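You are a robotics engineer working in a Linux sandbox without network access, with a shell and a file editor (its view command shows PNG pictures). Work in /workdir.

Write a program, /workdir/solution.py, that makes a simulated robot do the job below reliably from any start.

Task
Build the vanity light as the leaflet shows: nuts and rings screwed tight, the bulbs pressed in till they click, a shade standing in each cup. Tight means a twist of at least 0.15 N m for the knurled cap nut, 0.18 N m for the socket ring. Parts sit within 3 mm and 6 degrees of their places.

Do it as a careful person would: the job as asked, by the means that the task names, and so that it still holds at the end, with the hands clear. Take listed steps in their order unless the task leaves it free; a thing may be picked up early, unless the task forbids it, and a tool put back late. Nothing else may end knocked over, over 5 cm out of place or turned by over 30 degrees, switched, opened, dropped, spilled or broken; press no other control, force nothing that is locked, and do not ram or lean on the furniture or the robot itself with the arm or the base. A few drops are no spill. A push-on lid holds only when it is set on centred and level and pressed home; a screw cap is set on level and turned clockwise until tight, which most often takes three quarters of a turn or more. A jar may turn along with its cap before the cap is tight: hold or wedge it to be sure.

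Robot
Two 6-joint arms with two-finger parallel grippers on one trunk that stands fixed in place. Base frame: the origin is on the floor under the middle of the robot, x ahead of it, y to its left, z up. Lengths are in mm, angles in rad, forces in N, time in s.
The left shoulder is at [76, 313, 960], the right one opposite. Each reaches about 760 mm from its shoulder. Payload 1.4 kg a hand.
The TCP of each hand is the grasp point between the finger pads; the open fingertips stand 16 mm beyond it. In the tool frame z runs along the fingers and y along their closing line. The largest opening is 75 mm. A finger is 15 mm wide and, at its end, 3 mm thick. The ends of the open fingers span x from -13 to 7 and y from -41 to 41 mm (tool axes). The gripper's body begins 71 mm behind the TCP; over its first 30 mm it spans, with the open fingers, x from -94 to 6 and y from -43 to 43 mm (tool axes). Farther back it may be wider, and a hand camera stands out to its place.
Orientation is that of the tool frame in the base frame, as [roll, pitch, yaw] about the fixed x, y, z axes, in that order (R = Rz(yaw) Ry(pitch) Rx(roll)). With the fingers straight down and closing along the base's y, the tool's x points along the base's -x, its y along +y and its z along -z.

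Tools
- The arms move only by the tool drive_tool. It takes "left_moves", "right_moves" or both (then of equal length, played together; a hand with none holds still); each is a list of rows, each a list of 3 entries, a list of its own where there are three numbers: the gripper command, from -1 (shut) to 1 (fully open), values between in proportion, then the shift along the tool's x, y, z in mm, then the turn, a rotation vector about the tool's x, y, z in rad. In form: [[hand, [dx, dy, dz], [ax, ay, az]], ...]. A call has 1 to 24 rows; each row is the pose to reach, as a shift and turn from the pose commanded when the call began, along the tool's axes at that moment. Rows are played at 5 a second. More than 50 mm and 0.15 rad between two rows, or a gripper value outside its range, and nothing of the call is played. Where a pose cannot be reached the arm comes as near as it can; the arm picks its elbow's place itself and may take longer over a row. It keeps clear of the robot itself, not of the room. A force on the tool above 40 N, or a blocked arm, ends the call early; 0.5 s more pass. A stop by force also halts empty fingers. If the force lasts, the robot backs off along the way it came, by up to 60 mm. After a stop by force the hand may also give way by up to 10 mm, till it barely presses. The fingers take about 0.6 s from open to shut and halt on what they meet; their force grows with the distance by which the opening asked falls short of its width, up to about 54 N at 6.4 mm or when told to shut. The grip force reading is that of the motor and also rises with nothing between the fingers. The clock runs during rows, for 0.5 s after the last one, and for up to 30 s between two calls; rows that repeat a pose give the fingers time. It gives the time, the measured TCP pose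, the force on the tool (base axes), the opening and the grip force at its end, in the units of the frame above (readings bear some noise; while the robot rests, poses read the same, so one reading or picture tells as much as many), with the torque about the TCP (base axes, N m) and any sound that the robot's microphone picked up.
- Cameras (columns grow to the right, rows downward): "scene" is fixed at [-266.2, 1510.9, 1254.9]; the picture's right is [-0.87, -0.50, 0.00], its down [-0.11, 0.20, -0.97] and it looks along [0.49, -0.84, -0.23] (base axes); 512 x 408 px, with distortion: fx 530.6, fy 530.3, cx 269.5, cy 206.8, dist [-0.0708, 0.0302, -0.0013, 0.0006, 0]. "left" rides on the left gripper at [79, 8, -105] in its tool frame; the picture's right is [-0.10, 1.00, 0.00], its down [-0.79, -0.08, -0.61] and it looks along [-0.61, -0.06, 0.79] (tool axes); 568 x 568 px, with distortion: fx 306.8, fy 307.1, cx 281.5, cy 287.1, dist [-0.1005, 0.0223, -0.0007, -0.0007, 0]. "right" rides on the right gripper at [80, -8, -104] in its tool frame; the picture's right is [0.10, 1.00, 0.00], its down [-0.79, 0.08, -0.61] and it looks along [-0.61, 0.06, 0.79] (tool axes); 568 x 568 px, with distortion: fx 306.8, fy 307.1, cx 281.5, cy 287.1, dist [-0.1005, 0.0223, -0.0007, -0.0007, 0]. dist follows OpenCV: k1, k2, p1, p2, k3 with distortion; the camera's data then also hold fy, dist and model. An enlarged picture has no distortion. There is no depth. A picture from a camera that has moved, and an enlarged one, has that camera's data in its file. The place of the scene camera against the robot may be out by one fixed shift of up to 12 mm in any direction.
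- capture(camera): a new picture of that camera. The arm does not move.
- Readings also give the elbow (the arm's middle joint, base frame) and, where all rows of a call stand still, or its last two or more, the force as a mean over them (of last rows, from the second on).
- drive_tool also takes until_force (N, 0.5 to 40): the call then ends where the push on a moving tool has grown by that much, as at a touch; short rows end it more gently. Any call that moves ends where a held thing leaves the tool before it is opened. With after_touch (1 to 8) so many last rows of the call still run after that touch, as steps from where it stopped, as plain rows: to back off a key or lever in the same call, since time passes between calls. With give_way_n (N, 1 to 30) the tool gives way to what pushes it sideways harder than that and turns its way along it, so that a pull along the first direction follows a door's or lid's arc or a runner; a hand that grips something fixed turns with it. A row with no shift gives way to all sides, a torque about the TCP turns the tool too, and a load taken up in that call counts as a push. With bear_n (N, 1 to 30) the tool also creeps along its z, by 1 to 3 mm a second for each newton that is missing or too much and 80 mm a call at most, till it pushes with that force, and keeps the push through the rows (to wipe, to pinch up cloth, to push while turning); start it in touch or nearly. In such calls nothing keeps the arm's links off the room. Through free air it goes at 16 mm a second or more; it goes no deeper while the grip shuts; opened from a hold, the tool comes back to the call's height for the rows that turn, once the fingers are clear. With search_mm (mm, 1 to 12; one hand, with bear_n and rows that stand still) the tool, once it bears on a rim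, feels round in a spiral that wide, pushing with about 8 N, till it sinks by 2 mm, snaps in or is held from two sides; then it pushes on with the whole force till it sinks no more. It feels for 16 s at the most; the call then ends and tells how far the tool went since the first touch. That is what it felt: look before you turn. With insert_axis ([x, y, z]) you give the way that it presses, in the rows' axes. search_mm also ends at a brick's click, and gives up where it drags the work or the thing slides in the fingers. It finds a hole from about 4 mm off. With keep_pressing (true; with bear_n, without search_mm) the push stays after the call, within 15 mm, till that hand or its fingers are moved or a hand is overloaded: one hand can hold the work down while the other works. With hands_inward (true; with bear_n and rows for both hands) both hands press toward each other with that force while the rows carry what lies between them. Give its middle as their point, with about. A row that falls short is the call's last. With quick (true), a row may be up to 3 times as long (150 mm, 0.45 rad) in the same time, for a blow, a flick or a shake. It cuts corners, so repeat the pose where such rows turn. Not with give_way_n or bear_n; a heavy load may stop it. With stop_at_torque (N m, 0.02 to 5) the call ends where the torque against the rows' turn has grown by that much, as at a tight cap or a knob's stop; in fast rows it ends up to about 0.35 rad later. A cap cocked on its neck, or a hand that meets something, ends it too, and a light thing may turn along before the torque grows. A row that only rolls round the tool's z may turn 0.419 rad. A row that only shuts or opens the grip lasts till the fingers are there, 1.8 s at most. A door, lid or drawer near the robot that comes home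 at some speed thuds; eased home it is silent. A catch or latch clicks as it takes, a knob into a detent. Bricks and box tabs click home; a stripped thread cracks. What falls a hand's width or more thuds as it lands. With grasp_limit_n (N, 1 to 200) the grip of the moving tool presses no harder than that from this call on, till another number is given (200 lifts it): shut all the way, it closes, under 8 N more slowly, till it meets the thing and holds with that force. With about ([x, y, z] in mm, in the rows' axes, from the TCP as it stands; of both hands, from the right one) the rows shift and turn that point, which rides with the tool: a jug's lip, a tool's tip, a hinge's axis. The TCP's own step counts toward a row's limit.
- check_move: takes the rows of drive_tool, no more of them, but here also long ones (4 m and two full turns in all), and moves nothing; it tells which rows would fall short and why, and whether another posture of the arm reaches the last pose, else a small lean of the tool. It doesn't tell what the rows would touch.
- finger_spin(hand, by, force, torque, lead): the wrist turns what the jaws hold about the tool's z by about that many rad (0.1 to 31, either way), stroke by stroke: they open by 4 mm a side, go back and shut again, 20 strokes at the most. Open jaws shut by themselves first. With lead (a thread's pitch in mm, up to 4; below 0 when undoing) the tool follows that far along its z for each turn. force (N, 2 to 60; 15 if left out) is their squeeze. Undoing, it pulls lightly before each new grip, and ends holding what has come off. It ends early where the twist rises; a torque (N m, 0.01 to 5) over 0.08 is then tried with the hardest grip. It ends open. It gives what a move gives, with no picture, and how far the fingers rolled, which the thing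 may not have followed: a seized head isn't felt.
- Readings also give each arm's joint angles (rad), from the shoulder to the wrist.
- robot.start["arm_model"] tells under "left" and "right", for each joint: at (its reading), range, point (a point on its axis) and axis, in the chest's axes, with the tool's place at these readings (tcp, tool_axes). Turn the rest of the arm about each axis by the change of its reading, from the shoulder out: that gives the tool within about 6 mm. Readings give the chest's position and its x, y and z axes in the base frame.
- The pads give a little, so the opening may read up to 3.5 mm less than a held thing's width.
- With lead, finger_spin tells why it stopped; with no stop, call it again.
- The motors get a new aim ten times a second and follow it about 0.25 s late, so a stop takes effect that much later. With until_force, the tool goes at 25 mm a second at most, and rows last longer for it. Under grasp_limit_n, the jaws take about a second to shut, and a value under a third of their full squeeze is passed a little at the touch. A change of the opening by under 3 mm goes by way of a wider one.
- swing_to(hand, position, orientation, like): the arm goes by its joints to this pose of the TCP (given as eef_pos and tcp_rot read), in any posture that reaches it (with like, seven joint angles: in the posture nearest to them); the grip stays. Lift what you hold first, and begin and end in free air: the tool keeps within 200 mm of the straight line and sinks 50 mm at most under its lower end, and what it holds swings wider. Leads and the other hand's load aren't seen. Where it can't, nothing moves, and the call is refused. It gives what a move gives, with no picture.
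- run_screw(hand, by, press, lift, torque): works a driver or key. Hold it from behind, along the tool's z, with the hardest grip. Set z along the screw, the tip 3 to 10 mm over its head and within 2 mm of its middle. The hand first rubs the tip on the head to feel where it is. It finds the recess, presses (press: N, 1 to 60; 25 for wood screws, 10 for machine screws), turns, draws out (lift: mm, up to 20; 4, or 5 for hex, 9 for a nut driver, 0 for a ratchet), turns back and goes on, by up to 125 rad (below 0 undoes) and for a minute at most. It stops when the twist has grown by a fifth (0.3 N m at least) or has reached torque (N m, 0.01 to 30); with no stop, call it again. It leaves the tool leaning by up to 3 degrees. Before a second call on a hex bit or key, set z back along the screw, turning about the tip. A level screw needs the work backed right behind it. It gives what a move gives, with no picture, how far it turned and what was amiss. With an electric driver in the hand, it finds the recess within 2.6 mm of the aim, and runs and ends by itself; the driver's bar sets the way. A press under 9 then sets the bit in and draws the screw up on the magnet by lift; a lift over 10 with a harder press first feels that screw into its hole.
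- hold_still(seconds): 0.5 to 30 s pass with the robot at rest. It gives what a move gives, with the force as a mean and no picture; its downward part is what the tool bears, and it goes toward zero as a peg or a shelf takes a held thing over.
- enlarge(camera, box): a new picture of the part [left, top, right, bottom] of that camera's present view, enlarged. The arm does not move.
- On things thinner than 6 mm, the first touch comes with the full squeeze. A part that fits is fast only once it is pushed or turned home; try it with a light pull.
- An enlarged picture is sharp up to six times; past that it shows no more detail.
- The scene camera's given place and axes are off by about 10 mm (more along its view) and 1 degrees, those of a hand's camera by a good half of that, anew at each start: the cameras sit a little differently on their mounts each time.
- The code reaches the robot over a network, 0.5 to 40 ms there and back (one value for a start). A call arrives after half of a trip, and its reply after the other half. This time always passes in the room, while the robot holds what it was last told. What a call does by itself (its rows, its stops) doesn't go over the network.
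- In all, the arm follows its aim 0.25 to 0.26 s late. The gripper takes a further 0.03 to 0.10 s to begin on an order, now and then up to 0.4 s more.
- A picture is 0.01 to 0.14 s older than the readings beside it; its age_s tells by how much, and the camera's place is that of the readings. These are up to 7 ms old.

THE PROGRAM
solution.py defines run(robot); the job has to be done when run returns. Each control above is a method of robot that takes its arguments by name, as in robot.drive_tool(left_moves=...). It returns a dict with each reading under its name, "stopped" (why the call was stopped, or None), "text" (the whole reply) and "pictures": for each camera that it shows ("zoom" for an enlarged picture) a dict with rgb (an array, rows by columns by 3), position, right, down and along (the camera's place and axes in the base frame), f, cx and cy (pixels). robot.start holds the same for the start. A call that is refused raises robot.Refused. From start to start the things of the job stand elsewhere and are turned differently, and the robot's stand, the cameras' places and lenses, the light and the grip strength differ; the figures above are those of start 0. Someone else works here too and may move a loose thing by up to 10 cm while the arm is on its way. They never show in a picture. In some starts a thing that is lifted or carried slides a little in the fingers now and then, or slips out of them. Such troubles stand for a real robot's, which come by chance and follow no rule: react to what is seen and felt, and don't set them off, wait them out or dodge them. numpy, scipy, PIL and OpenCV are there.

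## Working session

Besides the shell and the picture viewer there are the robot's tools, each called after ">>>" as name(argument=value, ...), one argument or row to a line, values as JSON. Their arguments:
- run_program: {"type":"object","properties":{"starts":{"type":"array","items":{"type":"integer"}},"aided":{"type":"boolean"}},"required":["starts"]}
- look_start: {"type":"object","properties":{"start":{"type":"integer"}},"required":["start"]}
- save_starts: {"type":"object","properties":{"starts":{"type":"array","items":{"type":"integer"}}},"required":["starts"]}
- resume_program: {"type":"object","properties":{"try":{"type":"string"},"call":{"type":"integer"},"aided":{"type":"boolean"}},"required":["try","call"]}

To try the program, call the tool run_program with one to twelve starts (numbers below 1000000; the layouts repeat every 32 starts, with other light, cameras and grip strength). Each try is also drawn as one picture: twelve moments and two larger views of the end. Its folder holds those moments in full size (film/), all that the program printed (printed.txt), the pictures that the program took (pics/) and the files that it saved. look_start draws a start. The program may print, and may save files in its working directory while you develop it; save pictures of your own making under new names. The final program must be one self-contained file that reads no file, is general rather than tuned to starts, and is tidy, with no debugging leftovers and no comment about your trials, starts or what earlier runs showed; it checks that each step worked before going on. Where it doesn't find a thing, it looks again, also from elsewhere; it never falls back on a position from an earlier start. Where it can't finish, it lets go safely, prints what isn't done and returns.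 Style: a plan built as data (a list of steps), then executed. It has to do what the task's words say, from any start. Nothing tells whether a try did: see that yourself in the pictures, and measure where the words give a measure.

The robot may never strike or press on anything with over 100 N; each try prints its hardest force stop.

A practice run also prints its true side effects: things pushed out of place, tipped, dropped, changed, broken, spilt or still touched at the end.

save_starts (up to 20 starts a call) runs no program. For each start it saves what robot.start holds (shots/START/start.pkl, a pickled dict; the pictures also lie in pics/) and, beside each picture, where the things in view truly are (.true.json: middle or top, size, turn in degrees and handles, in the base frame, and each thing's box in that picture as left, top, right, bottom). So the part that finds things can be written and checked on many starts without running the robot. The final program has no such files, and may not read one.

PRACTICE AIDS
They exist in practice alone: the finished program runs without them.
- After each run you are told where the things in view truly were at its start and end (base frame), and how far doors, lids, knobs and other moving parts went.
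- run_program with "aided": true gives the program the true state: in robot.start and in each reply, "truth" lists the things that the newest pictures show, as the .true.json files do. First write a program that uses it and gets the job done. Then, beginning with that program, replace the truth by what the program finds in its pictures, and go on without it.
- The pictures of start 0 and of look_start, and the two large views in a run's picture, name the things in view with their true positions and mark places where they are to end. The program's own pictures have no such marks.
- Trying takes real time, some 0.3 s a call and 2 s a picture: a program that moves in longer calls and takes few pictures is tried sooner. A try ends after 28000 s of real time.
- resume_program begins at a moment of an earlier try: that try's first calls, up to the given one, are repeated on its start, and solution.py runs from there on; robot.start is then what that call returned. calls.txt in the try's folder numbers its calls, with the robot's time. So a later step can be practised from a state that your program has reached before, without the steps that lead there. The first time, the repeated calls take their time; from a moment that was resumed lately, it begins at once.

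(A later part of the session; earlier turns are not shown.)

```bash
cd /workdir/dev/src; cat a_geometry.py d_belief.py e_arm.py
```

```text
"""Builds the three-lamp vanity light.

The hand cameras find the parts by the outlines of their known shapes. One
Kalman filter holds the poses of all things together with the errors of both
arms, so every picture also calibrates the robot. The job itself is the list
PLAN at the end. Lengths are in mm, angles in rad, forces in N.
"""
from collections import Counter, namedtuple
from itertools import permutations

import cv2
import numpy as np
from scipy.spatial import ConvexHull
from scipy.spatial.distance import cdist
from scipy.spatial.transform import Rotation

cv2.setNumThreads(1)

TABLE_HEIGHT = 740.0
AHEAD, LEFT, UP = np.eye(3)


class Trouble(Exception):
    """A step did not go as planned; it may work when tried again."""


class Slip(Trouble):
    """What the fingers held has moved in them or left them."""


# --------------------------------------------------------------------------
# Poses and twists
# --------------------------------------------------------------------------

def turn(vector):
    """Rotation matrices of rotation vectors."""
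    vector = np.array(vector, float)
    matrices = Rotation.from_rotvec(vector.reshape(-1, 3)).as_matrix()
    return matrices.reshape(vector.shape[:-1] + (3, 3))


def about(axis, angle):
    return turn(np.multiply.outer(angle, axis))


def pose(position=(0, 0, 0), rotation=np.eye(3)):
    count = np.broadcast_shapes(np.shape(position)[:-1], np.shape(rotation)[:-2])
    result = np.zeros(count + (4, 4))
    result[..., :3, :3] = rotation
    result[..., :3, 3] = position
    result[..., 3, 3] = 1
    return result


def inverse(frame):
    rotation = np.swapaxes(frame[..., :3, :3], -1, -2)
    return pose(-(rotation @ frame[..., :3, 3:])[..., 0], rotation)


def carry(frame, points):
    """Points of a frame (or of a stack of frames) in its parent's axes."""
    moved = points @ np.swapaxes(frame[..., :3, :3], -1, -2)
    return moved + (frame[:3, 3] if frame.ndim == 2 else frame[..., None, :3, 3])


def shifted(frame, shift):
    return pose(shift) @ frame


def twisted(twist):
    """The pose reached by a shift and a rotation vector."""
    return pose(twist[..., :3], turn(twist[..., 3:]))


def twist_of(frame):
    return np.r_[frame[:3, 3], Rotation.from_matrix(frame[:3, :3]).as_rotvec()]


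def difference(wanted, actual):
    """The shift and the rotation vector, in the parent's axes, from one pose to another."""
    return twist_of(pose(wanted[:3, 3] - actual[:3, 3], wanted[:3, :3] @ actual[:3, :3].T))


def adjoint(frame):
    """Maps twists in a frame's axes to twists in its parent's axes."""
    rotation = frame[:3, :3]
    result = np.zeros((6, 6))
    result[:3, :3] = result[3:, 3:] = rotation
    result[:3, 3:] = np.cross(frame[:3, 3], rotation.T).T
    return result


def length(vectors):
    return np.sqrt(np.einsum('...i,...i', vectors, vectors))


def unit(vectors):
    return vectors / (length(vectors)[..., None] + 1e-12)


def tool_axes(heading, tilt, lean=0.0):
    """Fingers down, tilted outward along the heading, then leant to a side."""
    return about(UP, heading) @ about(AHEAD, lean) @ about(-LEFT, tilt) @ np.diag([-1.0, 1.0, -1.0])


# --------------------------------------------------------------------------
# Arm geometry. Joints: base yaw, shoulder, elbow, wrist pitch, swing, roll.
# --------------------------------------------------------------------------

SHOULDER_OUT, UPPER_ARM, FOREARM, WRIST_DROP = 20.0, 264.0, np.array([245.0, 0.0, 60.0]), 74.0
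WRIST_TO_TCP = np.array([44.0, 0.0, 166.3])
STRAIGHT_ELBOW = -np.arctan2(FOREARM[0], FOREARM[2])
JOINT_LOW = np.array([-1.9, -1.45, STRAIGHT_ELBOW + 0.16, -3.04, -1.47, -2.0])
JOINT_HIGH = np.array([1.9, 1.95, 1.35, -0.1, 1.47, 2.0])
DOWNWARD = np.diag([-1.0, 1.0, -1.0])


def chain(joints):
    """Tool pose and each joint's point and axis, seen from the arm's mount."""
    q = np.moveaxis(np.asarray(joints), -1, 0)
    plane = about(UP, q[0])
    upper, fore, wrist = plane @ about(LEFT, np.cumsum(q[1:4], 0))
    swung = wrist @ about(AHEAD, q[4])
    axes = swung @ about(UP, q[5]) @ DOWNWARD
    shoulder = plane[..., 0] * SHOULDER_OUT
    elbow = shoulder + upper[..., 2] * UPPER_ARM
    knuckle = elbow + fore @ FOREARM
    centre = knuckle - wrist[..., 2] * WRIST_DROP
    points = np.stack([0 * shoulder, shoulder, elbow, knuckle, centre, centre], -2)
    hinges = np.stack([plane[..., 2]] + [plane[..., 1]] * 3 + [wrist[..., 0], swung[..., 2]], -2)
    return pose(centre + axes @ WRIST_TO_TCP, axes), points, hinges


def joint_twists(joints):
    """The tool's twist for a unit turn of each joint, seen from the mount."""
    _, points, hinges = chain(joints)
    return np.vstack([np.cross(points, hinges).T, hinges.T])


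def joints_for(tool):
    """Joints for tool poses seen from the mount; out of reach, the elbow is straight."""
    axes = tool[..., :3, :3]
    centre = tool[..., :3, 3] - axes @ WRIST_TO_TCP
    yaw = np.arctan2(centre[..., 1], centre[..., 0])
    wrist = about(UP, -yaw) @ axes @ DOWNWARD
    pitch = np.arctan2(wrist[..., 0, 2], wrist[..., 2, 2])
    swing = -np.arcsin(np.clip(wrist[..., 1, 2], -1, 1))
    roll = np.arctan2(wrist[..., 1, 0], wrist[..., 1, 1])
    out = length(centre[..., :2]) - SHOULDER_OUT + WRIST_DROP * np.sin(pitch)
    up = centre[..., 2] + WRIST_DROP * np.cos(pitch)
    fore = length(FOREARM)
    bend = np.arccos(np.clip((out ** 2 + up ** 2 - UPPER_ARM ** 2 - fore ** 2) / (2 * UPPER_ARM * fore), -1, 1))
    shoulder = np.arctan2(out, up) - np.arctan2(fore * np.sin(bend), UPPER_ARM + fore * np.cos(bend))
    elbow = bend + STRAIGHT_ELBOW
    return np.stack([yaw, shoulder, elbow, pitch - shoulder - elbow, swing, roll], -1)


def joint_room(joints):
    """How far the joints are from the nearest limit; negative beyond it."""
    return np.minimum(joints - JOINT_LOW, JOINT_HIGH - joints).min(-1)


def gravity_torques(joints):
    """The torques (N m) that the arm's own weight puts on its joints."""
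    tool, points, hinges = chain(joints)
    hand = tool[..., :3, 3] + tool[..., :3, :3] @ [-35.0, 0.0, -110.0]
    links = [(1, 1.2, points[..., 1:3, :].mean(-2)), (2, 1.0, points[..., 2:4, :].mean(-2)),
             (3, 0.4, points[..., 3:5, :].mean(-2)), (5, 1.0, hand)]
    torques = 0
    for last_joint, mass, centre in links:
        moments = np.cross(centre[..., None, :] - points, -0.00981 * mass * UP)
        torques = torques + (moments * hinges).sum(-1) * (np.arange(6) <= last_joint)
    return torques


# --------------------------------------------------------------------------
# What is believed: a Kalman filter over the poses of things and the arms' errors
# --------------------------------------------------------------------------

class Belief:
    def __init__(self):
        self.covariance = np.zeros((0, 0))
        self.members = []

    def enrol(self, member, size):
        """Adds unknowns that belong to a member and returns their place."""
        known = len(self.covariance)
        self.covariance = np.pad(self.covariance, (0, size))
        self.members.append(member)
        return slice(known, known + size)

    def renew(self, block, covariance, keep=0.0):
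        """Forgets what was known about a block, but for the part to keep."""
        self.covariance[block] *= keep
        self.covariance[:, block] *= keep
        self.covariance[block, block] += (1 - keep ** 2) * covariance

    def relation(self, camera, thing):
        """A thing's pose in a camera's axes, and how its twist depends on the unknowns."""
        sensitivity = adjoint(inverse(thing.pose())) @ (thing.sensitivity() - camera.sensitivity())
        return inverse(camera.pose()) @ thing.pose(), sensitivity

    def learn(self, camera, thing, sighting):
        taken = np.zeros(len(self.covariance))
        for _ in range(3):
            expected, sensitivity = self.relation(camera, thing)
            shared = self.covariance @ sensitivity.T
            gain = shared @ np.linalg.inv(np.eye(6) + sighting.information @ sensitivity @ shared)
            surprise = twist_of(inverse(expected) @ sighting.pose) + sensitivity @ taken
            step = gain @ (sighting.information @ surprise + sighting.gradient) - taken
            for member in self.members:
                member.absorb(step[member.block])
            taken += step
        self.covariance -= gain @ sighting.information @ shared.T
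        self.covariance = (self.covariance + self.covariance.T) / 2


class Frame:
    """An uncertain pose that stands in the room or rides on a parent."""

    def __init__(self, belief, where, spread, parent=None, axes=None):
        self.belief = belief
        self.block = belief.enrol(self, 6)
        self.put(where, spread, parent, axes)

    def put(self, where, spread, parent=None, axes=None):
        """Sets the pose anew; the spread is that of a twist in `axes`, upright ones by default."""
        self.parent = parent
        self.anchor = inverse(parent.pose()) @ where if parent else where
        self.belief.renew(self.block, np.zeros((6, 6)))
        self.loosen(spread, axes)

    def loosen(self, spread, axes=None):
        where = self.pose()
        root = adjoint(inverse(where) @ (pose(where[:3, 3]) if axes is None else axes)) * spread
        self.belief.covariance[self.block, self.block] += root @ root.T

    def pose(self):
        return self.parent.pose() @ self.anchor if self.parent else self.anchor

    def sensitivity(self):
        """The twist in the room for a unit change of each unknown."""
        result = self.parent.sensitivity() if self.parent else np.zeros((6, len(self.belief.covariance)))
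        result[:, self.block] += adjoint(self.pose())
        return result

    def absorb(self, step):
        self.anchor = self.anchor @ twisted(step)


def on_table(shift, yaw=0.002):
    """The spread of a thing that rests on a level surface."""
    return np.array([shift, shift, 0.1, 0.002, 0.002, yaw])


class Thing(Frame):
    def __init__(self, belief, kind, where, spread, parent=None):
        super().__init__(belief, where, spread, parent)
        self.kind, self.shape = kind, SHAPES[kind]
        self.radius = BOUNDS[kind][1]
        self.fitted = False

    def middle(self):
        return carry(self.pose(), BOUNDS[self.kind][0])


# --------------------------------------------------------------------------
# One arm: where it truly is, and how to move it in spite of its friction
# --------------------------------------------------------------------------

OFFSET_SPREAD = np.array([0.015, 0.015, 0.015, 0.04, 0.04, 0.04])
SAG_SPREAD = np.array([0.001, 0.002, 0.002, 0.007, 0.007, 0.007])  # rad per N m
WOBBLE_SPREAD = np.array([0.0011, 0.0013, 0.0016, 0.002, 0.002, 0.002])  # play and reading noise
FRICTION_LAG = np.array([4.5, 24, 16, 15, 11, 11]) / 1000  # how far a moving joint trails its aim
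RESTING_LAG = np.array([0, -3, -3, 0, 0, 0]) / 1000
STIFFNESS = np.array([80, 80, 80, 10, 10, 10])  # N m per rad
SHOULDER = np.array([0, 1, 0, 0, 0, 0]) * 0.1
SMOOTH_JOINTS = np.array([1, 0, 0, 1, 1, 1]) * 0.1  # the shoulder and the elbow stick and then jump
WEIGHTS = {'bar': 1.8, 'shade': 0.8}
ROW_SHIFT, ROW_TURN, ROWS_PER_CALL = 48.0, 0.145, 24


def spaced(waypoints, pace):
    """Joints along a path, one set a row, at most `pace` mm apart and slower at both ends."""
    waypoints = np.array(waypoints)
    fine = np.vstack([waypoints[:1]] + [np.linspace(a, b, 9)[1:] for a, b in zip(waypoints, waypoints[1:])])
    travel = np.r_[0, np.cumsum(row_sizes(fine) + 1e-9)]
    rows = int(travel[-1] / pace) + 2
    speed = np.minimum(1, np.minimum(np.arange(rows) + 1, rows - np.arange(rows)) / 2)
    marks = np.cumsum(speed) / speed.sum() * travel[-1]
    return np.array([np.interp(marks, travel, column) for column in fine.T]).T


def row_sizes(path):
    """The tool's steps along a path of joints; a turn counts like the shift that takes as long."""
    tools = chain(path)[0]
    steps = inverse(tools[:-1]) @ tools[1:]
    turns = Rotation.from_matrix(steps[:, :3, :3]).magnitude()
    return np.maximum(length(steps[:, :3, 3]), turns * ROW_SHIFT / ROW_TURN)


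class Arm:
    """`joints` are as read and `aim` as commanded; `pose` is the tool's believed true pose."""

    def __init__(self, robot, side, belief):
        self.robot, self.side, self.belief = robot, side, belief
        self.sign = 1 if side == 'left' else -1
        self.given_mount = pose((60, 300 * self.sign, 960))
        self.mount = Frame(belief, self.given_mount, (12, 7, 7, 0.01, 0.014, 0.003))
        self.block = belief.enrol(self, 18)
        self.errors = np.zeros((3, 6))  # offset, sag and wobble of each joint
        belief.renew(self.block, np.diag(np.r_[OFFSET_SPREAD, SAG_SPREAD, WOBBLE_SPREAD] ** 2))
        self.joints, self.opening = self.read_joints(robot.start), robot.start[side + '_grip_width']
        self.aim, self.grip = self.joints, FULL_OPENING
        self.held, self.partner, self.calibrated = None, None, False
        picture = robot.start['pictures'][side]
        axes = Rotation.from_matrix(np.c_[picture['right'], picture['down'], picture['along']]).as_matrix()
        lens = self.pose() @ inverse(self.given_pose(self.joints)) @ pose(picture['position'], axes)
        self.wide = View(picture, self)
        self.camera = Frame(belief, lens, (4, 4, 10, 0.006, 0.006, 0.006), self, lens)

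    # Where the arm is

    def given_pose(self, joints):
        return self.given_mount @ chain(joints)[0]

    def true_joints(self, joints):
        offset, sag, wobble = self.errors
        return joints + offset + sag * gravity_torques(joints) + wobble

    def pose(self, joints=None):
        return self.mount.pose() @ chain(self.true_joints(self.joints if joints is None else joints))[0]

    def solve(self, tool):
        """The joint readings at which the tool truly has this pose."""
        true = joints_for(inverse(self.mount.pose()) @ tool)
        guess = 2 * true - self.true_joints(true)
        return guess + true - self.true_joints(guess)

    def bulk(self, joints):
        """Centres and radii of a few large balls that hold the whole arm."""
        tool, points, _ = chain(self.true_joints(joints))
        centres = np.concatenate([LINK_BALLS[:, :6] @ points, carry(tool, BULKY_HAND[:, :3])], -2)
        return carry(self.mount.pose(), centres), np.r_[LINK_BALLS[:, 6], BULKY_HAND[:, 3]]

    def balls(self, joints, opening, load=None):
        """Centres and radii of many small balls that fill the arm and its load."""
        tool, points, _ = chain(self.true_joints(joints))
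        load = np.zeros((0, 3)) if load is None else load
        hand = np.vstack([HAND_BALLS[:, :3] + np.outer(HAND_BALLS[:, 4], LEFT) * opening / 2, load])
        centres = np.concatenate([LINK_BALLS[:, :6] @ points, carry(tool, hand)], -2)
        radii = np.r_[LINK_BALLS[:, 6], HAND_BALLS[:, 3] + SPARE_ROOM, np.zeros(len(load))]
        return carry(self.mount.pose(), centres), radii

    def twists(self, joints):
        return adjoint(self.mount.pose()) @ joint_twists(self.true_joints(joints))

    def trimmed(self, riding, wanted, tolerances, leeway):
        """Joints that bring a frame riding on the tool near a pose; each joint moves only by about its leeway."""
        joints = self.joints
        for _ in range(3):
            at = self.pose(joints) @ riding
            slopes = adjoint(pose(-at[:3, 3])) @ self.twists(joints) / np.c_[tolerances]
            gone = slopes @ (joints - self.joints) + difference(wanted, at) / tolerances
            slopes = slopes * leeway
            joints = self.joints + leeway * np.linalg.solve(slopes.T @ slopes + np.eye(6), slopes.T @ gone)
        return joints

    def sensitivity(self):
        result, twists = self.mount.sensitivity(), self.twists(self.joints)
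        result[:, self.block] += np.hstack([twists, twists * gravity_torques(self.joints), twists])
        return result

    def absorb(self, step):
        self.errors += step.reshape(3, 6)

    def read_joints(self, reply):
        """The joints that fit both the angle readings and the pose reading."""
        angles = np.array(reply[self.side + '_joint angles'])[[0, 1, 3, 4, 5, 6]]
        joints = (angles - np.array([0, 0, 1, 1, 1, 0]) * np.pi / 2) * [-self.sign, 1, 1, 1, self.sign, self.sign]
        axes = Rotation.from_euler('xyz', reply[self.side + '_tcp_rot']).as_matrix()
        tool, scale = chain(joints)[0], np.repeat([0.003, 1], 3)
        miss = twist_of(inverse(self.given_mount @ tool) @ pose(reply[self.side + '_eef_pos'], axes)) * scale
        slopes = scale[:, None] * (adjoint(inverse(tool)) @ joint_twists(joints))
        return joints + np.linalg.solve(slopes.T @ slopes + np.eye(6), slopes.T @ miss)

    def assume(self, joints, opening):
        """Takes the arm to be at these joints; the farther it went, the more its wobble changed."""
        moved = length(joints - self.joints)
        keep = np.exp(-moved / 0.3 - min(40 * moved, 0.16))
        self.belief.renew(slice(self.block.stop - 6, self.block.stop), np.diag(WOBBLE_SPREAD ** 2), keep)
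        self.errors[2] *= keep
        self.joints, self.opening = joints, opening

    def note(self, reply):
        self.assume(self.read_joints(reply), reply[self.side + '_grip_width'])
        self.reply = reply

    # How it moves

    def rows(self, aims, grips):
        """The rows of drive_tool that lead from the present aim through these."""
        steps = [twist_of(step) for step in inverse(chain(self.aim)[0]) @ chain(aims)[0]]
        return [[2 * grip / FULL_OPENING - 1, step[:3].tolist(), step[3:].tolist()] for grip, step in zip(grips, steps)]

    def drive(self, aims, grips=None, **options):
        """Commands these joints and openings, a row each; by default the grip stays."""
        rows = np.c_[np.vstack([self.aim, aims]), np.r_[self.grip, [self.grip] * len(aims) if grips is None else grips]]
        rows[:, 2] = np.maximum(rows[:, 2], STRAIGHT_ELBOW + 0.05)
        while (long := np.flatnonzero(row_sizes(rows[:, :6]) > ROW_SHIFT)).size:
            rows = np.insert(rows, long + 1, (rows[long] + rows[long + 1]) / 2, 0)
        for some in np.array_split(rows[1:], (len(rows) - 2) // ROWS_PER_CALL + 1):
            reply = self.robot.drive_tool(**{self.side + '_moves': self.rows(some[:, :6], some[:, 6])}, **options)
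            self.note(reply)
            self.partner.note(reply)
            self.aim, self.grip = some[-1, :6], some[-1, 6]
            if reply['stopped'] or 'out of reach' in reply['text']:
                self.aim = self.joints
                if 'left the tool' in reply['text']:
                    raise Slip(f'the {self.side} hand lost its hold')
                raise Trouble(f'the {self.side} arm was stopped: {reply["stopped"] or "out of reach"}')

    def lead(self, joints, force):
        """How far the aim has to lie beyond these joints to bear the load and press with a force."""
        if not self.held:
            return RESTING_LAG
        slopes = self.slopes(self.held.anchor[:3, 3], joints)
        return RESTING_LAG + (force + WEIGHTS.get(self.held.kind, 0.2) * UP) @ slopes / 1000 / STIFFNESS

    def aims(self, path, force=0.0):
        """The aims that make the readings follow these joints: each moving joint is led by its friction lag."""
        at, way, aims = self.joints, np.zeros(6), []
        for joints in path:
            moving = np.abs(joints - at) > 0.0005
            way, at = np.where(moving, np.sign(joints - at), way), np.where(moving, joints, at)
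            aims.append(joints + way * FRICTION_LAG + self.lead(joints, force))
        return aims

    def follow(self, path, force=0.0, rest=1):
        aims = self.aims(path, force)
        self.drive(aims + aims[-1:] * rest)

    def go(self, waypoints, pace=36.0, **options):
        self.follow(spaced([self.joints] + list(waypoints), pace), **options)

    def glide(self, tool, pace=10.0, rest=2, **options):
        """Goes straight to a tool pose."""
        start = self.pose()
        step = twist_of(inverse(start) @ tool)
        self.go(self.solve(start @ twisted(np.outer(np.linspace(0, 1, 5)[1:], step))), pace, rest=rest, **options)

    def steady(self, joints):
        """Shakes the smooth joints free of their friction, ever less, so that they come to rest as asked."""
        joints = np.where(SMOOTH_JOINTS, joints, self.joints)
        shake = np.outer(np.r_[np.linspace(2.0, 0.7, 14) * np.resize([1, 1, -1, -1], 14), 0], FRICTION_LAG * (SMOOTH_JOINTS > 0))
        self.drive(joints + self.lead(joints, 0) + shake)

    def slopes(self, point, joints):
        """How a point that rides on the tool moves with each joint."""
        return (adjoint(pose(-carry(self.pose(joints), point))) @ self.twists(joints))[:3]

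    def shoulder_turn(self, depth, joints=None):
        """The change of the joints by which the shoulder alone lowers the tool."""
        return -depth / self.slopes(PINCH, self.joints if joints is None else joints)[2, 1] * (SHOULDER > 0)

    def before_sinking(self, tool, depth):
        joints = self.solve(tool)
        return self.pose(joints - self.shoulder_turn(depth, joints))

    def sink(self, depth):
        self.follow(self.joints + np.outer(np.linspace(0, 1, 4)[1:], self.shoulder_turn(depth)))

    def sweep(self, centre, reach):
        """Sets the carried part down short of a posture and slides it across in a zigzag, under a light push."""
        slopes = self.slopes(self.held.anchor[:3, 3], centre)
        onward = np.eye(6)[3] * np.sign(slopes[2, 3])
        onward += self.shoulder_turn(slopes[2] @ onward)
        onward /= length(slopes[:2] @ onward)
        if reach:
            self.steady(centre - reach * onward)
        path = centre + np.outer(np.r_[[-reach] * 3, np.linspace(-reach, 1.5 * reach, 20)], onward)
        path[:2, 1] = np.linspace(self.joints[1], path[2, 1], 4)[1:3]
        sway = FRICTION_LAG * [1, 0, 0, 1.3, 2.2 * np.sign(slopes[:, 0] @ slopes[:, 4]), 1.3]
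        sway[0] += (reach + 1) / length(slopes[:, 0])
        beat = np.resize([1.0, 1, -1, -1], 23)[:, None].repeat(6, 1)
        beat[:, 3], beat[:2] = np.resize([1, -1], 23), 0
        self.drive(path + sway * beat + self.lead(centre, -1.3 * UP) + FRICTION_LAG * (SHOULDER > 0))

    def twist(self):
        """The torque that resists a clockwise turn, seen from above, with the joints' friction in it."""
        return self.reply[self.side + '_wrist_torque'][2]

    def stroke(self, path, wide, narrow):
        """Goes back along a path with open fingers and forth with shut ones; returns the twist at its end."""
        back = spaced(np.vstack([self.joints, path[:np.argmin(length(path - self.joints)) + 1][::-1]]), 46)
        aims = self.aims(np.vstack([back, spaced(path, 46)]))
        aims = [self.aim] + aims[:len(back)] + [aims[len(back) - 1]] + aims[len(back):] + aims[-1:]
        try:
            self.drive(aims, [wide] * (len(back) + 1) + [narrow] * (len(aims) - len(back) - 1), grasp_limit_n=200)
        except Slip:
            return np.inf
        return self.twist()

    def set_grip(self, opening, force=None):
        self.grip = float(np.clip(opening, 0, FULL_OPENING))
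        self.drive([self.aim], **({'grasp_limit_n': force} if force else {}))

    # What it sees

    def picture(self):
        return View(self.robot.capture(camera=self.side)['pictures'][self.side], self)

    def close_up(self, point, span):
        """An enlarged picture of `span` mm around a point."""
        seen, wide = carry(inverse(self.camera.pose()), point), self.wide
        half = np.clip(wide.focal[0] * span / 2 / length(seen), wide.size[0] / 12, wide.size[0] / 2 - 1)
        middle = np.clip(wide.project(seen), half, wide.size - half)
        box = np.r_[middle - half, middle + half].round().tolist()
        return View(self.robot.enlarge(camera=self.side, box=box)['pictures']['zoom'], self)
```

```bash
cd /workdir/dev/src; cat f_scene.py h_planning.py
```

```text
# --------------------------------------------------------------------------
# The scene: all things and both arms, what a picture says of them, and what is in the way
# --------------------------------------------------------------------------

GOOD_FIT, SURE_FIT = 0.4, 0.56
FAR_ENOUGH, ELBOW_ROOM = 30.0, 15.0
TOUCHABLE = {'table': 3.0, 'base': 1.0, 'bar': 3.0, 'rack': 1.0, 'cup': 1.0}  # a near miss of these is less grave
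ROBOT_BODY = Hull(corners_of((-200, -500, 0), (135, 500, 895)))


class Scene:
    def __init__(self, robot):
        self.belief = Belief()
        self.arms = [Arm(robot, side, self.belief) for side in ('left', 'right')]
        self.arms[1].partner, self.arms[0].partner = self.arms
        self.fingers = {arm: Thing(self.belief, 'fingers', arm.pose(), (0.5, 0.2, 0.5, 0.002, 0.004, 0.002), arm)
                        for arm in self.arms}
        self.things = []
        self.base = self.table = None
        self.random = np.random.default_rng(0)

    def add(self, kind, where, spread, parent=None):
        self.things.append(Thing(self.belief, kind, where, spread, parent))
        return self.things[-1]

    def loose(self):
        return [thing for thing in self.things if thing.kind in HANDLING and not thing.fitted]

    def hands(self, camera):
        return [(hand_shape(arm.opening), inverse(arm.pose()) @ camera) for arm in self.arms]

    def blockers(self, camera, middle, radius, leave_out=None):
        """The things that may hide a ball from a camera, each with the camera's pose in its axes."""
        eye, sight = camera[:3, 3], middle - camera[:3, 3]
        found = []
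        for thing in self.things:
            centre = thing.middle()
            share = np.clip((centre - eye) @ sight / (sight @ sight), 0, 1)
            near = length(eye + share * sight - centre) < thing.radius + radius
            if near and thing is not leave_out and thing.kind != 'table':
                found.append((thing.shape, inverse(thing.pose()) @ camera))
        return found

    def sight(self, view, thing, blockers, budget, tries):
        """The best fit of a thing; until one is sure, further tries start from other likely poses."""
        expected, sensitivity = self.belief.relation(view.arm.camera, thing)
        covariance = sensitivity @ self.belief.covariance @ sensitivity.T
        fits = [track(view, thing.shape, expected, covariance, blockers, budget)]
        for twist in self.random.multivariate_normal(np.zeros(6), covariance, tries - 1):
            if fits[-1] and fits[-1].quality > SURE_FIT:
                break
            fits.append(track(view, thing.shape, expected @ twisted(twist), covariance / 5, blockers, budget))
        return max(filter(None, fits), key=lambda fit: fit.quality, default=None)

    def see_fingers(self, view):
        """Learns where a camera sits on its hand from the open fingers in its picture."""
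        sighting = self.sight(view, self.fingers[view.arm], [], 10000, 5)
        if sighting and sighting.quality > SURE_FIT:
            self.belief.learn(view.arm.camera, self.fingers[view.arm], sighting)

    def observe(self, view, things, budget=5000, tries=1, enough=GOOD_FIT):
        """Learns from one picture; returns how well each thing fitted that should show in it."""
        fits = {}
        for thing in things:
            camera = view.arm.camera.pose()
            blockers = self.hands(camera) + self.blockers(camera, thing.middle(), thing.radius, thing)
            sighting = self.sight(view, thing, blockers, budget, tries)
            if sighting:
                fits[thing] = sighting.quality
                if sighting.quality > enough:
                    self.belief.learn(view.arm.camera, thing, sighting)
        return fits

    def room_at(self, points, leave_out=None):
        """How far points are from all that stands on the table."""
        gaps = [np.minimum(thing.shape.distance(carry(inverse(thing.pose()), points.reshape(-1, 3))),
                           length((points.reshape(-1, 3) - thing.middle())[:, :2]) - FOOT_RADIUS.get(thing.kind, 0))
                for thing in self.things if thing.kind != 'table' and thing is not leave_out]
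        return np.min(gaps, 0).reshape(points.shape[:-1])

    def clearance(self, arm, joints, opening, load=None, company=True):
        """The least gap between an arm and all else, for each set of joints.

        `load` holds points of a carried part in tool axes; `company` says if the other arm counts.
        """
        things = [thing for thing in self.things if thing is not arm.held]
        middles, reaches = np.array([thing.middle() for thing in things]), [thing.radius for thing in things]
        other_centres, other_radii = arm.partner.bulk(arm.partner.joints)
        result = []
        for some in np.array_split(joints, len(joints) // 150 + 1):
            centres, radii = arm.balls(some, opening, load)
            points, radii = centres.reshape(-1, 3), np.tile(radii, len(some))
            gaps = np.minimum(ROBOT_BODY.distance(points) - radii, FAR_ENOUGH)
            if company:
                gaps = np.minimum(gaps, (cdist(points, other_centres) - other_radii).min(1) - radii - ELBOW_ROOM)
            for thing, near in zip(things, cdist(middles, points) - radii < np.add(reaches, FAR_ENOUGH)[:, None]):
                if near.any():
                    gap = thing.shape.distance(carry(inverse(thing.pose()), points[near])) - radii[near]
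                    gaps[near] = np.minimum(gaps[near], gap + TOUCHABLE.get(thing.kind, 0))
            result.append(gaps.reshape(centres.shape[:2]).min(1))
        return np.concatenate(result)


# --------------------------------------------------------------------------
# Planning: how to hold a part, from where to look, and which way to go
# --------------------------------------------------------------------------

Handling = namedtuple('Handling', 'width heights squeeze')
Fit = namedtuple('Fit', 'clear mouth rest seat')
Choice = namedtuple('Choice', 'cost arm grasp')

# The width between the pads, how high over the part's foot the fingertips may end, and the grip force.
HANDLING = {
    'bar': Handling(56.0, (2.5,), 50),
    'nut': Handling(22.8, (3.0,), 35),
    'sleeve': Handling(29.8, (3.5,), 35),
    'cup': Handling(56.9, (3.0,), 35),
    'ring': Handling(32.3, (8.0, 15.5), 35),
    'bulb': Handling(15.3, (22.0, 30.0), 20),
    'shade': Handling(49.1, (48.0, 62.0), 20),
}
# The height of a part's foot on the base: clear of all, where it meets its mouth, where it comes to rest, and at the end.
FITS = {
    'bar': Fit(SOCKET_TOP, SOCKET_TOP, PAN_TOP, PAN_TOP),
    'nut': Fit(STUD_TOP, STUD_TOP, 44.6, 38.0),
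    'sleeve': Fit(SOCKET_TOP, SOCKET_TOP, 38.0, 38.0),
    'cup': Fit(SOCKET_TOP, SOCKET_TOP, 57.7, 57.7),
    'ring': Fit(SOCKET_TOP, SOCKET_TOP, 70.0, 61.5),
    'bulb': Fit(SOCKET_TOP, SOCKET_TOP, 82.0, 79.1),
    'shade': Fit(133.0, 73.6, 61.5, 61.5),
}
SCREWING_HEIGHT = {'nut': 5.0, 'ring': 16.5}  # of the fingertips over the seat
HEADINGS = np.arange(36) * np.pi / 18
LEAST_GAP, HOVER = 4.0, 40.0
DETOUR = 12.0  # what it costs to set a part down and take it anew


def opening_for(kind):
    return min(HANDLING[kind].width + 16, FULL_OPENING)


def fingertip_drop(tilt):
    """How far the fingertips reach below the pinch."""
    corners = np.array([(FINGER_FRONT, 0, FINGER[0, 0]), (FINGER[0, 1], 0, FINGER[0, 0])]) - PINCH
    return -(tool_axes(0, tilt)[..., 2, :] @ corners.T).min(-1)


def grasps_of(kind):
    """Tool poses in a part's axes, a row for each way to hold it and a column for each heading, and the rows' costs."""
    if kind == 'bar':
        along, tilt, lean = grid(np.arange(-60, 61, 20), np.arange(0, 0.7, 0.2), np.arange(-4, 5) * 0.13)
        height = HANDLING[kind].heights[0] + fingertip_drop(tilt) - 30 * np.abs(np.tan(lean))
        grasps = pose(np.c_[along, 0 * along, height], tool_axes(0, tilt, lean)) @ pose(-PINCH)
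        return pose(rotation=about(UP, HEADINGS[::18])) @ grasps[:, None], (along / 30) ** 2 + tilt + 12 * np.abs(lean)
    tilt, tip, back = grid(np.arange(-0.9, 1.25, 0.15), HANDLING[kind].heights, (0, 5) if kind == 'bulb' else (0,))
    height = tip + fingertip_drop(tilt)
    grasps = pose(np.outer(height, UP), tool_axes(0, tilt)) @ pose(-PINCH - np.outer(back, UP))
    costs = (tilt - 0.3) ** 2 + 0.02 * (tip - tip.min()) + back
    return pose(rotation=about(UP, HEADINGS)) @ grasps[:, None], costs


GRASPS = {kind: grasps_of(kind) for kind in HANDLING}


def raised(tool, height):
    """A tool moved up by this much, but square to its closing line."""
    across = tool[..., :3, 1]
    return shifted(tool, height * unit(UP - across * across[..., 2:]))


def strain(joints):
    """How awkward a posture is; endless beyond the joints' limits."""
    room = np.minimum(joints - JOINT_LOW, JOINT_HIGH - joints)
    cost = (np.exp(-room / [0.1, 0.1, 0.25, 0.1, 0.15, 0.1]) * [2, 2, 4, 2, 2, 2]).sum(-1)
    return np.where(room.min(-1) > 0, cost + 0.3 * joints[..., 4] ** 2 + 0.1 * joints[..., 5] ** 2, np.inf)


def spins_of(kind):
    """The turns about its own axis that leave a part looking the same."""
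    return pose(rotation=about(UP, HEADINGS[::18 if kind in ('bar', 'bulb') else 1]))


def load_of(arm):
    """Points of what an arm carries, in its tool's axes."""
    return carry(arm.held.anchor, arm.held.shape.skin()[::2]) if arm.held else None


class Planner:
    def __init__(self, scene):
        self.scene = scene

    def costs(self, arm, tools, opening, rise, least=LEAST_GAP):
        """The cost of each tool pose, coming to it from `rise` above."""
        joints = arm.solve(np.array([raised(tools, height) for height in np.linspace(0, rise, int(rise / 25 + 1.9))]))
        costs = strain(joints).max(0)
        gaps = np.full(costs.shape, FAR_ENOUGH)
        for stage in joints:
            left = np.isfinite(costs) & (gaps > least)
            if left.any():
                gaps[left] = np.minimum(gaps[left], self.scene.clearance(arm, stage[left], opening, company=False))
        return np.where(gaps > least, costs + 0.5 * np.maximum(LEAST_GAP + 2 - gaps, 0), np.inf)

    def grasp_costs(self, kind, where, rise=HOVER):
        """For each arm and grasp, the cost of holding a part at this pose."""
        tools = where @ GRASPS[kind][0]
        level = np.abs(tools[..., 2, 1]) < (1 if kind == 'bar' else 0.1)
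        costs = np.full((2,) + level.shape, np.inf)
        for i, arm in enumerate(self.scene.arms):
            costs[i, level] = self.costs(arm, tools[level], opening_for(kind), rise)
        return costs

    def placement(self, kind, x):
        """The lowest pose at which a part has to be held for its place, and the rise that clears the way."""
        height = FITS[kind].rest + (8 if kind == 'bar' else 0)
        return self.scene.base.pose() @ pose((x, 0, height)), FITS[kind].clear + 12 - height

    def match(self, kind, picking, placing):
        """The best arm and grasp for both ends of a carry."""
        grasps, costs = GRASPS[kind]
        shifts = range(0, grasps.shape[1], grasps.shape[1] // len(spins_of(kind)))
        totals = costs[:, None] + picking + 1.5 * np.min([np.roll(placing, shift, -1) for shift in shifts], 0)
        side, row, column = np.unravel_index(totals.argmin(), totals.shape)
        return Choice(totals.min(), self.scene.arms[side], grasps[row, column])

    def choose(self, kind, places):
        """The part for the first of these places, so that the others are served well too, and how to take it."""
        parts = [part for part in self.scene.loose() if part.kind == kind]
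        if not parts:
            raise Trouble(f'no {kind} is in sight')
        picking = {part: self.grasp_costs(kind, part.pose()) for part in parts}
        placing = [self.grasp_costs(kind, *self.placement(kind, x)) for x in places[:len(parts)]]
        direct = {part: [self.match(kind, picking[part], costs) for costs in placing] for part in parts}
        part = min(permutations(parts, len(placing)), key=lambda order: sum(
            min(direct[part][i].cost, DETOUR if np.isfinite(picking[part]).any() else 9 * DETOUR / (i + 1))
            for i, part in enumerate(order)))[0]
        options = [direct[part][0]]
        if options[0].cost > DETOUR:
            for _, there, onward in self.stopovers(part, placing[0]):
                first = self.match(kind, picking[part], there)
                options.append(first._replace(cost=first.cost + onward + DETOUR / 2))
        best = min(options, key=lambda option: option.cost)
        if not np.isfinite(best.cost):
            raise Trouble(f'the {kind} cannot be brought to its place')
        return part, best

    def spots(self, part):
        """A few free places on the table where a part can stand; the bar's jut out over the edge."""
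        if part.kind == 'bar':
            ahead, aside, yaws = grid([14, 40], np.arange(-100, 101, 25), [np.pi / 2])
        else:
            ahead, aside, yaws = grid(np.arange(45, 220, 25), np.arange(-300, 301, 25), [0])
        places = self.scene.table.pose() @ pose(np.c_[ahead, aside, 0 * ahead], about(UP, yaws))
        room = self.scene.room_at(carry(places, part.shape.skin()[::4]), part).min(1)
        merit = np.minimum(room, 60) - 0.15 * length(places[:, :2, 3] - [400, 0]) - 0.5 * ahead * (part.kind == 'bar')
        chosen = []
        for i in np.argsort(-merit):
            if room[i] > 8 and len(chosen) < 8 and all(length(places[i, :3, 3] - other[:3, 3]) > 60 for other in chosen):
                chosen.append(places[i])
        turns = HEADINGS[:18:6] if part.kind == 'bulb' else [0]
        return [place @ pose(rotation=about(UP, yaw)) for place in chosen for yaw in turns]

    def stopovers(self, part, placing):
        """Free places, each with the grasp costs there and the cost of the carry from there to the base."""
        for spot in self.spots(part):
            there = self.grasp_costs(part.kind, spot)
            yield spot, there, self.match(part.kind, there, placing).cost

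    def best_spin(self, arm, where, rise):
        """The cost and the best turn about its axis for bringing the carried part to a pose."""
        spins = spins_of(arm.held.kind)
        costs = self.costs(arm, where @ spins @ inverse(arm.held.anchor), opening_for(arm.held.kind), rise, 2.0)
        return costs.min(), spins[costs.argmin()]

    def stroke(self, kind, x):
        """The arm and the tool poses on the base, in clockwise order, of a long clear stroke round a threaded part."""
        tilts, headings = np.arange(-0.15, 1.25, 0.1)[:, None], np.pi / 2 - np.arange(-30, 31) * 0.08
        heights = FITS[kind].seat + SCREWING_HEIGHT[kind] + fingertip_drop(tilts)
        tools = pose(x * AHEAD + heights[..., None] * UP, tool_axes(headings, tilts)) @ pose(-PINCH)
        options = []
        for arm in self.scene.arms:
            costs = self.costs(arm, self.scene.base.pose() @ tools, HANDLING[kind].width + 10, 0, 2.5)
            reach = self.costs(arm, self.scene.base.pose() @ tools[:, ::2], HANDLING[kind].width + 10, HOVER, 2.5)
            for count in range(2, 13):
                worst = np.lib.stride_tricks.sliding_window_view(costs, 2 * count + 1, 1).max(2)[:, ::2]
                totals = 25 / count + 0.5 * worst + 0.2 * reach[:, :worst.shape[1]]
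                row, first = np.unravel_index(totals.argmin(), totals.shape)
                options.append((totals.min(), arm, tools[row, 2 * first:2 * (first + count) + 1]))
        cost, arm, tools = min(options, key=lambda option: option[0])
        if not np.isfinite(cost):
            raise Trouble(f'there is no room to turn the {kind}')
        return arm, tools

    def viewpoint(self, arm, target, heading, slant, distance, lowest):
        """Joints from which the camera looks at a point about as asked, or None."""
        swing, dip, stretch = grid(np.linspace(-0.6, 0.6, 9), np.linspace(-0.3, 0.45, 6), np.linspace(-0.2, 0.4, 5))
        axes = tool_axes(heading + swing, slant + dip - 0.21)
        eyes = target - (distance * (1 + stretch))[:, None] * tool_axes(heading + swing, slant + dip)[..., 2]
        tools = pose(eyes - axes @ arm.camera.anchor[:3, 3], axes)
        joints = arm.solve(tools)
        costs = swing ** 2 + 2 * dip ** 2 + 4 * stretch ** 2 + 0.05 * strain(joints)
        order = [i for i in np.argsort(costs) if np.isfinite(costs[i]) and tools[i, 2, 3] > lowest]
        for some in np.array_split(order, len(order) // 20 + 1) if order else ():
            good = self.scene.clearance(arm, joints[some], FULL_OPENING) > 25
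            if good.any():
                return joints[some[good.argmax()]]
        return None

    @staticmethod
    def drawn_back(arm, joints, height, back):
        """The postures of an arm that rises to a height and then comes nearer to its mount."""
        tool = arm.pose(joints)
        tool = shifted(tool, max(height - tool[2, 3], 0) * UP)
        inward = unit((arm.mount.pose() - tool)[:3, 3] * [1, 1, 0])
        postures = arm.solve(shifted(tool, np.outer([0, back], inward)))
        return list(np.clip(postures, np.minimum(JOINT_LOW, joints), np.maximum(JOINT_HIGH, joints)))

    def way(self, arm, target):
        """The shortest clear path of a few simple ones, or None."""
        paths = [[arm.joints, target]]
        for height, back, forth in zip(*grid(TABLE_HEIGHT + np.array([0, 90, 130, 180, 240, 310]), *[(0, 70, 160)] * 2)):
            paths.append([arm.joints] + self.drawn_back(arm, arm.joints, height, back)
                         + self.drawn_back(arm, target, height, forth)[::-1] + [target])
        opening, load = max(arm.opening, 10), load_of(arm)
        ends = self.scene.clearance(arm, np.array([arm.joints, target]), opening, load)
        for path in sorted(paths, key=lambda path: row_sizes(np.array(path)).sum()):
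            samples = spaced(path, 14)
            gone = np.cumsum(row_sizes(np.vstack([arm.joints, samples])))
            needed = np.minimum(20, np.minimum(ends[0] + 0.1 * gone, ends[1] + 0.1 * (gone[-1] - gone)) - 4)
            if all((self.scene.clearance(arm, samples[first::3], opening, load) > needed[first::3]).all()
                   for first in range(min(3, len(samples)))):
                return path[1:]
        return None
```

>>> run_program(
  starts=[2,4],
)

```text
start 2: the program ran to its end; ended at 434 s after 244 calls; force stops 0; side effects: light nut is still touched; picture: runs/021_start2/film.png
truly, at the start (base frame, mm): cover bar middle [311.0, -72.0, 744.0], turned -90.0 degrees; stem sleeve middle [464.0, 122.0, 750.0], turned -61.0 degrees; shade cup middle [336.0, 181.0, 748.0], turned -73.0 degrees; opal shade middle [354.0, -361.0, 782.0], turned 110.0 degrees; stem sleeve middle [423.0, 180.0, 750.0], turned 51.0 degrees; shade cup middle [490.0, 229.0, 748.0], turned 176.0 degrees; opal shade middle [405.0, -282.0, 782.0], turned 171.0 degrees; stem sleeve middle [397.0, -34.0, 750.0], turned -32.0 degrees; shade cup middle [557.0, 145.0, 748.0], turned -96.0 degrees; opal shade middle [692.0, -353.0, 782.0], turned 151.0 degrees; knurled cap nut middle [379.0, 59.0, 749.0], turned 126.0 degrees; knurled cap nut middle [510.0, -293.0, 749.0], turned 124.0 degrees; socket ring middle [455.0, -187.0, 753.0], turned 102.0 degrees; capsule bulb middle [344.0, -298.0, 766.0], turned -115.0 degrees; socket ring middle [390.0, -199.0, 753.0], turned -172.0 degrees; capsule bulb middle [297.0, -300.0, 766.0], turned -137.0 degrees
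truly, at the end (base frame, mm): cover bar middle [539.0, -81.0, 774.0], turned -90.0 degrees; stem sleeve middle [464.0, 122.0, 750.0], turned -61.0 degrees; shade cup middle [336.0, 181.0, 748.0], turned -73.0 degrees; opal shade middle [354.0, -361.0, 782.0], turned 110.0 degrees; stem sleeve middle [423.0, 180.0, 750.0], turned 51.0 degrees; shade cup middle [490.0, 229.0, 748.0], turned 176.0 degrees; opal shade middle [405.0, -282.0, 782.0], turned 171.0 degrees; stem sleeve middle [397.0, -34.0, 750.0], turned -32.0 degrees; shade cup middle [557.0, 145.0, 748.0], turned -96.0 degrees; knurled cap nut middle [379.0, 59.0, 749.0], turned 126.0 degrees; knurled cap nut middle [537.0, -25.0, 804.0], turned 163.0 degrees; socket ring middle [455.0, -187.0, 753.0], turned 102.0 degrees; capsule bulb middle [344.0, -298.0, 766.0], turned -115.0 degrees; socket ring middle [390.0, -199.0, 753.0], turned -172.0 degrees; capsule bulb middle [297.0, -300.0, 766.0], turned -137.0 degrees; socket ring middle [450.0, 43.0, 753.0], turned -22.0 degrees
put on the bar at +0 mm: the right hand lost its hold
put on the nut at -55 mm: the nut did not go on
put on the nut at -55 mm: the nut did not go on

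start 4: the program ran to its end; ended at 637 s after 308 calls; force stops 1, the hardest at 40 N; side effects: none; picture: runs/021_start4/film.png
truly, at the start (base frame, mm): cover bar middle [328.0, -80.0, 744.0], turned -90.0 degrees; stem sleeve middle [399.0, 144.0, 750.0], turned -128.0 degrees; shade cup middle [321.0, 211.0, 748.0], turned -86.0 degrees; opal shade middle [421.0, -349.0, 782.0], turned 131.0 degrees; stem sleeve middle [412.0, 45.0, 750.0], turned 160.0 degrees; shade cup middle [455.0, 210.0, 748.0], turned -91.0 degrees; opal shade middle [501.0, -326.0, 782.0], turned -1.0 degrees; stem sleeve middle [342.0, 139.0, 750.0], turned -11.0 degrees; shade cup middle [561.0, 164.0, 748.0], turned -91.0 degrees; opal shade middle [697.0, -382.0, 782.0], turned 169.0 degrees; knurled cap nut middle [628.0, 177.0, 749.0], turned 168.0 degrees; knurled cap nut middle [347.0, -315.0, 749.0], turned 80.0 degrees; socket ring middle [437.0, -199.0, 753.0], turned -118.0 degrees; capsule bulb middle [561.0, -294.0, 766.0], turned 16.0 degrees; socket ring middle [340.0, -379.0, 753.0], turned -149.0 degrees; capsule bulb middle [410.0, -253.0, 766.0], turned 179.0 degrees
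truly, at the end (base frame, mm): cover bar middle [539.0, -81.0, 774.0], turned -90.0 degrees; stem sleeve middle [399.0, 144.0, 750.0], turned -128.0 degrees; opal shade middle [421.0, -349.0, 782.0], turned 131.0 degrees; stem sleeve middle [412.0, 45.0, 750.0], turned 160.0 degrees; shade cup middle [455.0, 210.0, 748.0], turned -91.0 degrees; opal shade middle [501.0, -326.0, 782.0], turned -1.0 degrees; stem sleeve middle [342.0, 139.0, 750.0], turned -11.0 degrees; shade cup middle [561.0, 164.0, 748.0], turned -91.0 degrees; opal shade middle [697.0, -382.0, 782.0], turned 169.0 degrees; knurled cap nut middle [540.0, -25.0, 790.0], turned 13.0 degrees; knurled cap nut middle [347.0, -315.0, 749.0], turned 80.0 degrees; socket ring middle [437.0, -199.0, 753.0], turned -118.0 degrees; socket ring middle [340.0, -379.0, 753.0], turned -149.0 degrees; capsule bulb middle [410.0, -253.0, 766.0], turned 179.0 degrees; socket ring middle [597.0, -354.0, 753.0], turned 90.0 degrees; capsule bulb middle [278.0, -284.0, 766.0], turned -122.0 degrees
put on the bar at +0 mm: the bar is stuck on its way down
put on the nut at -55 mm: the left hand lost its hold
screw tight the nut at -55 mm: the right hand lost its hold
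screw tight the nut at -55 mm: the right arm was stopped: stopped in row 4 (right hand): the force on the tool passed its limit at 40 N (the readings are from after the stop); the commanded pose is now the measured one
```

```bash
cd /workdir; cat dev/lg; grep -v -E '^ *[0-9]+ +[0-9.]+ +(mv|see) ' runs/021_start2/log.txt | cut -c1-200
```

```text
#!/bin/bash
# usage: lg run start from to [grep -v pattern]
awk -v a=${3:-0} -v b=${4:-99999} '($1+0>=a && $1+0<=b && $1 ~ /^[0-9]+$/) || /Error|Trouble/' /workdir/runs/$(printf %03d $1)_start$2/log.txt | grep -v "None [a-z]* joints allow a turn[^|]*$" | grep -Ev "${5:-XXXX}" | sed 's/\[ */[/g; s/  */ /g; s/\. / /g; s/\.\]/]/g; s/, / /g' | cut -c1-${W:-260}
   0    0.0 take_stock 
   0    0.0 find_base 
  40   61.9   >> missing []
  40   61.9 scene ['base(544,-85,740)', 'bar(314,-76,740)', 'shade(355,-365,739)', 'shade(407,-286,739)', 'shade(694,-359,739)', 'cup(561,139,740)', 'cup(495,224,740)', 'cup(340,173,740)', 'sleeve(400
  40   61.9 STEP 0 put on the bar at +0 mm
  40   61.9 CHECKPOINT step 0 cpu 23
  40   61.9 fetch bar 0.0
  40   61.9   >> choice right 3.18 34.38 [25.34 -0.   19.66]
  40   61.9 pick right bar(314,-76,740) 
  41   80.6 check_around right 
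  47   86.2   >> grasp [ 1.19  0.71  1.04  0.07 -0.23  0.09]
  48   87.7   grip r (0, 50) 55.60 45.10
  49   89.8   TEXT drive_tool stopped in row 6 (right hand): the held thing left the tool; the commanded pose is now the measured one stopped in row 6 (right hand): the held thing left the tool; the c
  49   89.8 TROUBLE in follow the right hand lost its hold
  49   89.8 PRINT put on the bar at +0 mm: the right hand lost its hold
  49   89.8 withdraw right
  50   90.8   grip r (20.6,) 20.40 0.10
  52   97.2 withdraw left
  53   97.9   grip l (89.0,) 75.00 0.00
  53   97.9 take_stock 
  90  156.6   >> missing []
  90  156.6 scene ['base(542,-85,740)', 'shade(354,-365,739)', 'shade(406,-286,739)', 'shade(692,-359,739)', 'cup(560,139,740)', 'cup(494,224,739)', 'cup(340,177,740)', 'sleeve(399,-38,740)', 'sleeve(
  90  156.6 fetch bar 0.0
  90  156.6   >> choice right 3.18 34.38 [25.34 -0.   19.66]
  90  156.6 pick right bar(315,-74,740) 
  91  164.3 check_around right 
  97  169.8   >> grasp [-0.57  0.49  0.91 -0.11  0.15  0.17]
  98  170.9   grip r (0, 50) 55.60 47.60
 102  175.7 enter right 
 106  186.5   >> swept 1.80 [ 0.15 -2.95 -5.37 -0.6   0.32 -0.36]
 108  187.6   >> entered [-0.27  0.64 -5.84 -0.45  0.16  0.13]
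 108  187.6 lower right 
 109  191.0   >> lowered 0.00 [ 1.33  0.28  1.46]
 109  191.0 let_go right  74.300000000
 111  192.7   grip r (72.0,) 71.90 0.00
 112  195.0 check_seat right bar(542,-85,769) 
 113  195.0   >> seat [-0.14 -0.77  0.56]
 113  195.0 STEP 1 put on the nut at -55 mm
 113  195.0 CHECKPOINT step 1 cpu 36
 113  195.0 fetch nut -55.0
 113  195.0   >> choice right 0.40 34.38 [-4.63  2.67 20.16]
 113  195.0 pick right nut(510,-298,739) 
 114  201.0 check_around right 
 121  210.0   >> grasp [-0.43 -2.14  0.67 -0.08  0.14 -0.28]
 122  211.3   grip r (0, 35) 22.10 34.60
 127  216.7 enter right 
 131  227.7   >> swept 1.80 [-1.34 -1.18 -1.37 -0.16  0.19 -0.02]
 133  228.8   >> entered [ 0.36  0.68 -0.86  0.21 -0.54  0.12]
 138  240.8   >> swept 2.50 [-0.98 -1.95 -2.14 -0.16  0.42 -0.5 ]
 140  241.9   >> entered [ 0.23  0.33 -1.32 -0.06 -0.27 -0.23]
 145  254.2   >> swept 3.50 [-0.04 -1.83 -1.7  -0.14 -0.02 -0.07]
 147  255.4   >> entered [ 2.44  1.91 -0.1   0.51 -0.85  0.06]
 152  267.4   >> swept 4.50 [ 1.82  0.1  -1.69  0.45 -0.53  0.16]
 154  268.6   >> entered [ 2.23  0.23 -1.97  0.33 -0.81  0.11]
 155  270.5 TROUBLE in enter the nut did not go on
 155  270.5 PRINT put on the nut at -55 mm: the nut did not go on
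 155  270.5 withdraw right
 156  272.8 set_down right
 161  281.8 let_go right  40.0
 163  283.5   grip r (38.8,) 38.60 0.10
 165  290.4 withdraw left
 166  291.1   grip l (89.0,) 75.00 0.10
 166  291.1 take_stock 
 203  355.5   >> missing []
 203  355.5 scene ['base(542,-85,740)', 'bar(541,-85,769)', 'shade(354,-365,739)', 'shade(406,-287,739)', 'shade(692,-359,739)', 'cup(560,139,739)', 'cup(493,224,739)', 'cup(339,177,740)', 'sleeve(399
 203  355.5 fetch nut -55.0
 203  355.5   >> choice right 0.47 34.38 [-4.63  2.67 20.16]
 203  355.5 pick right nut(381,113,740) 
 204  368.4 check_around right 
 210  374.5   >> grasp [ 0.36 -1.65 -2.15 -0.06  0.5  -0.24]
 211  375.9   grip r (0, 35) 22.10 31.80
 216  380.7 enter right 
 220  391.8   >> swept 1.80 [-1.58 -1.73 -1.76 -0.05 -0.05  0.27]
 222  392.9   >> entered [-0.4   2.01 -0.56  0.38 -0.68  0.58]
 227  404.9   >> swept 2.50 [-1.11 -0.72 -0.5  -0.   -0.05 -0.04]
 229  406.1   >> entered [ 1.01  1.92 -0.66  0.32 -0.83  0.27]
 234  418.1   >> swept 3.50 [-0.11 -0.89 -1.88 -0.06  0.1  -0.09]
 236  419.2   >> entered [ 1.36  0.57 -1.84  0.03 -0.48 -0.3 ]
 241  431.2   >> swept 4.50 [-0.13 -1.13 -1.96 -0.33  0.28 -0.37]
 243  432.3   >> entered [-0.61  0.89 -0.66 -0.02  0.09 -0.43]
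 244  434.1 TROUBLE in enter the nut did not go on
 244  434.1 PRINT put on the nut at -55 mm: the nut did not go on
```

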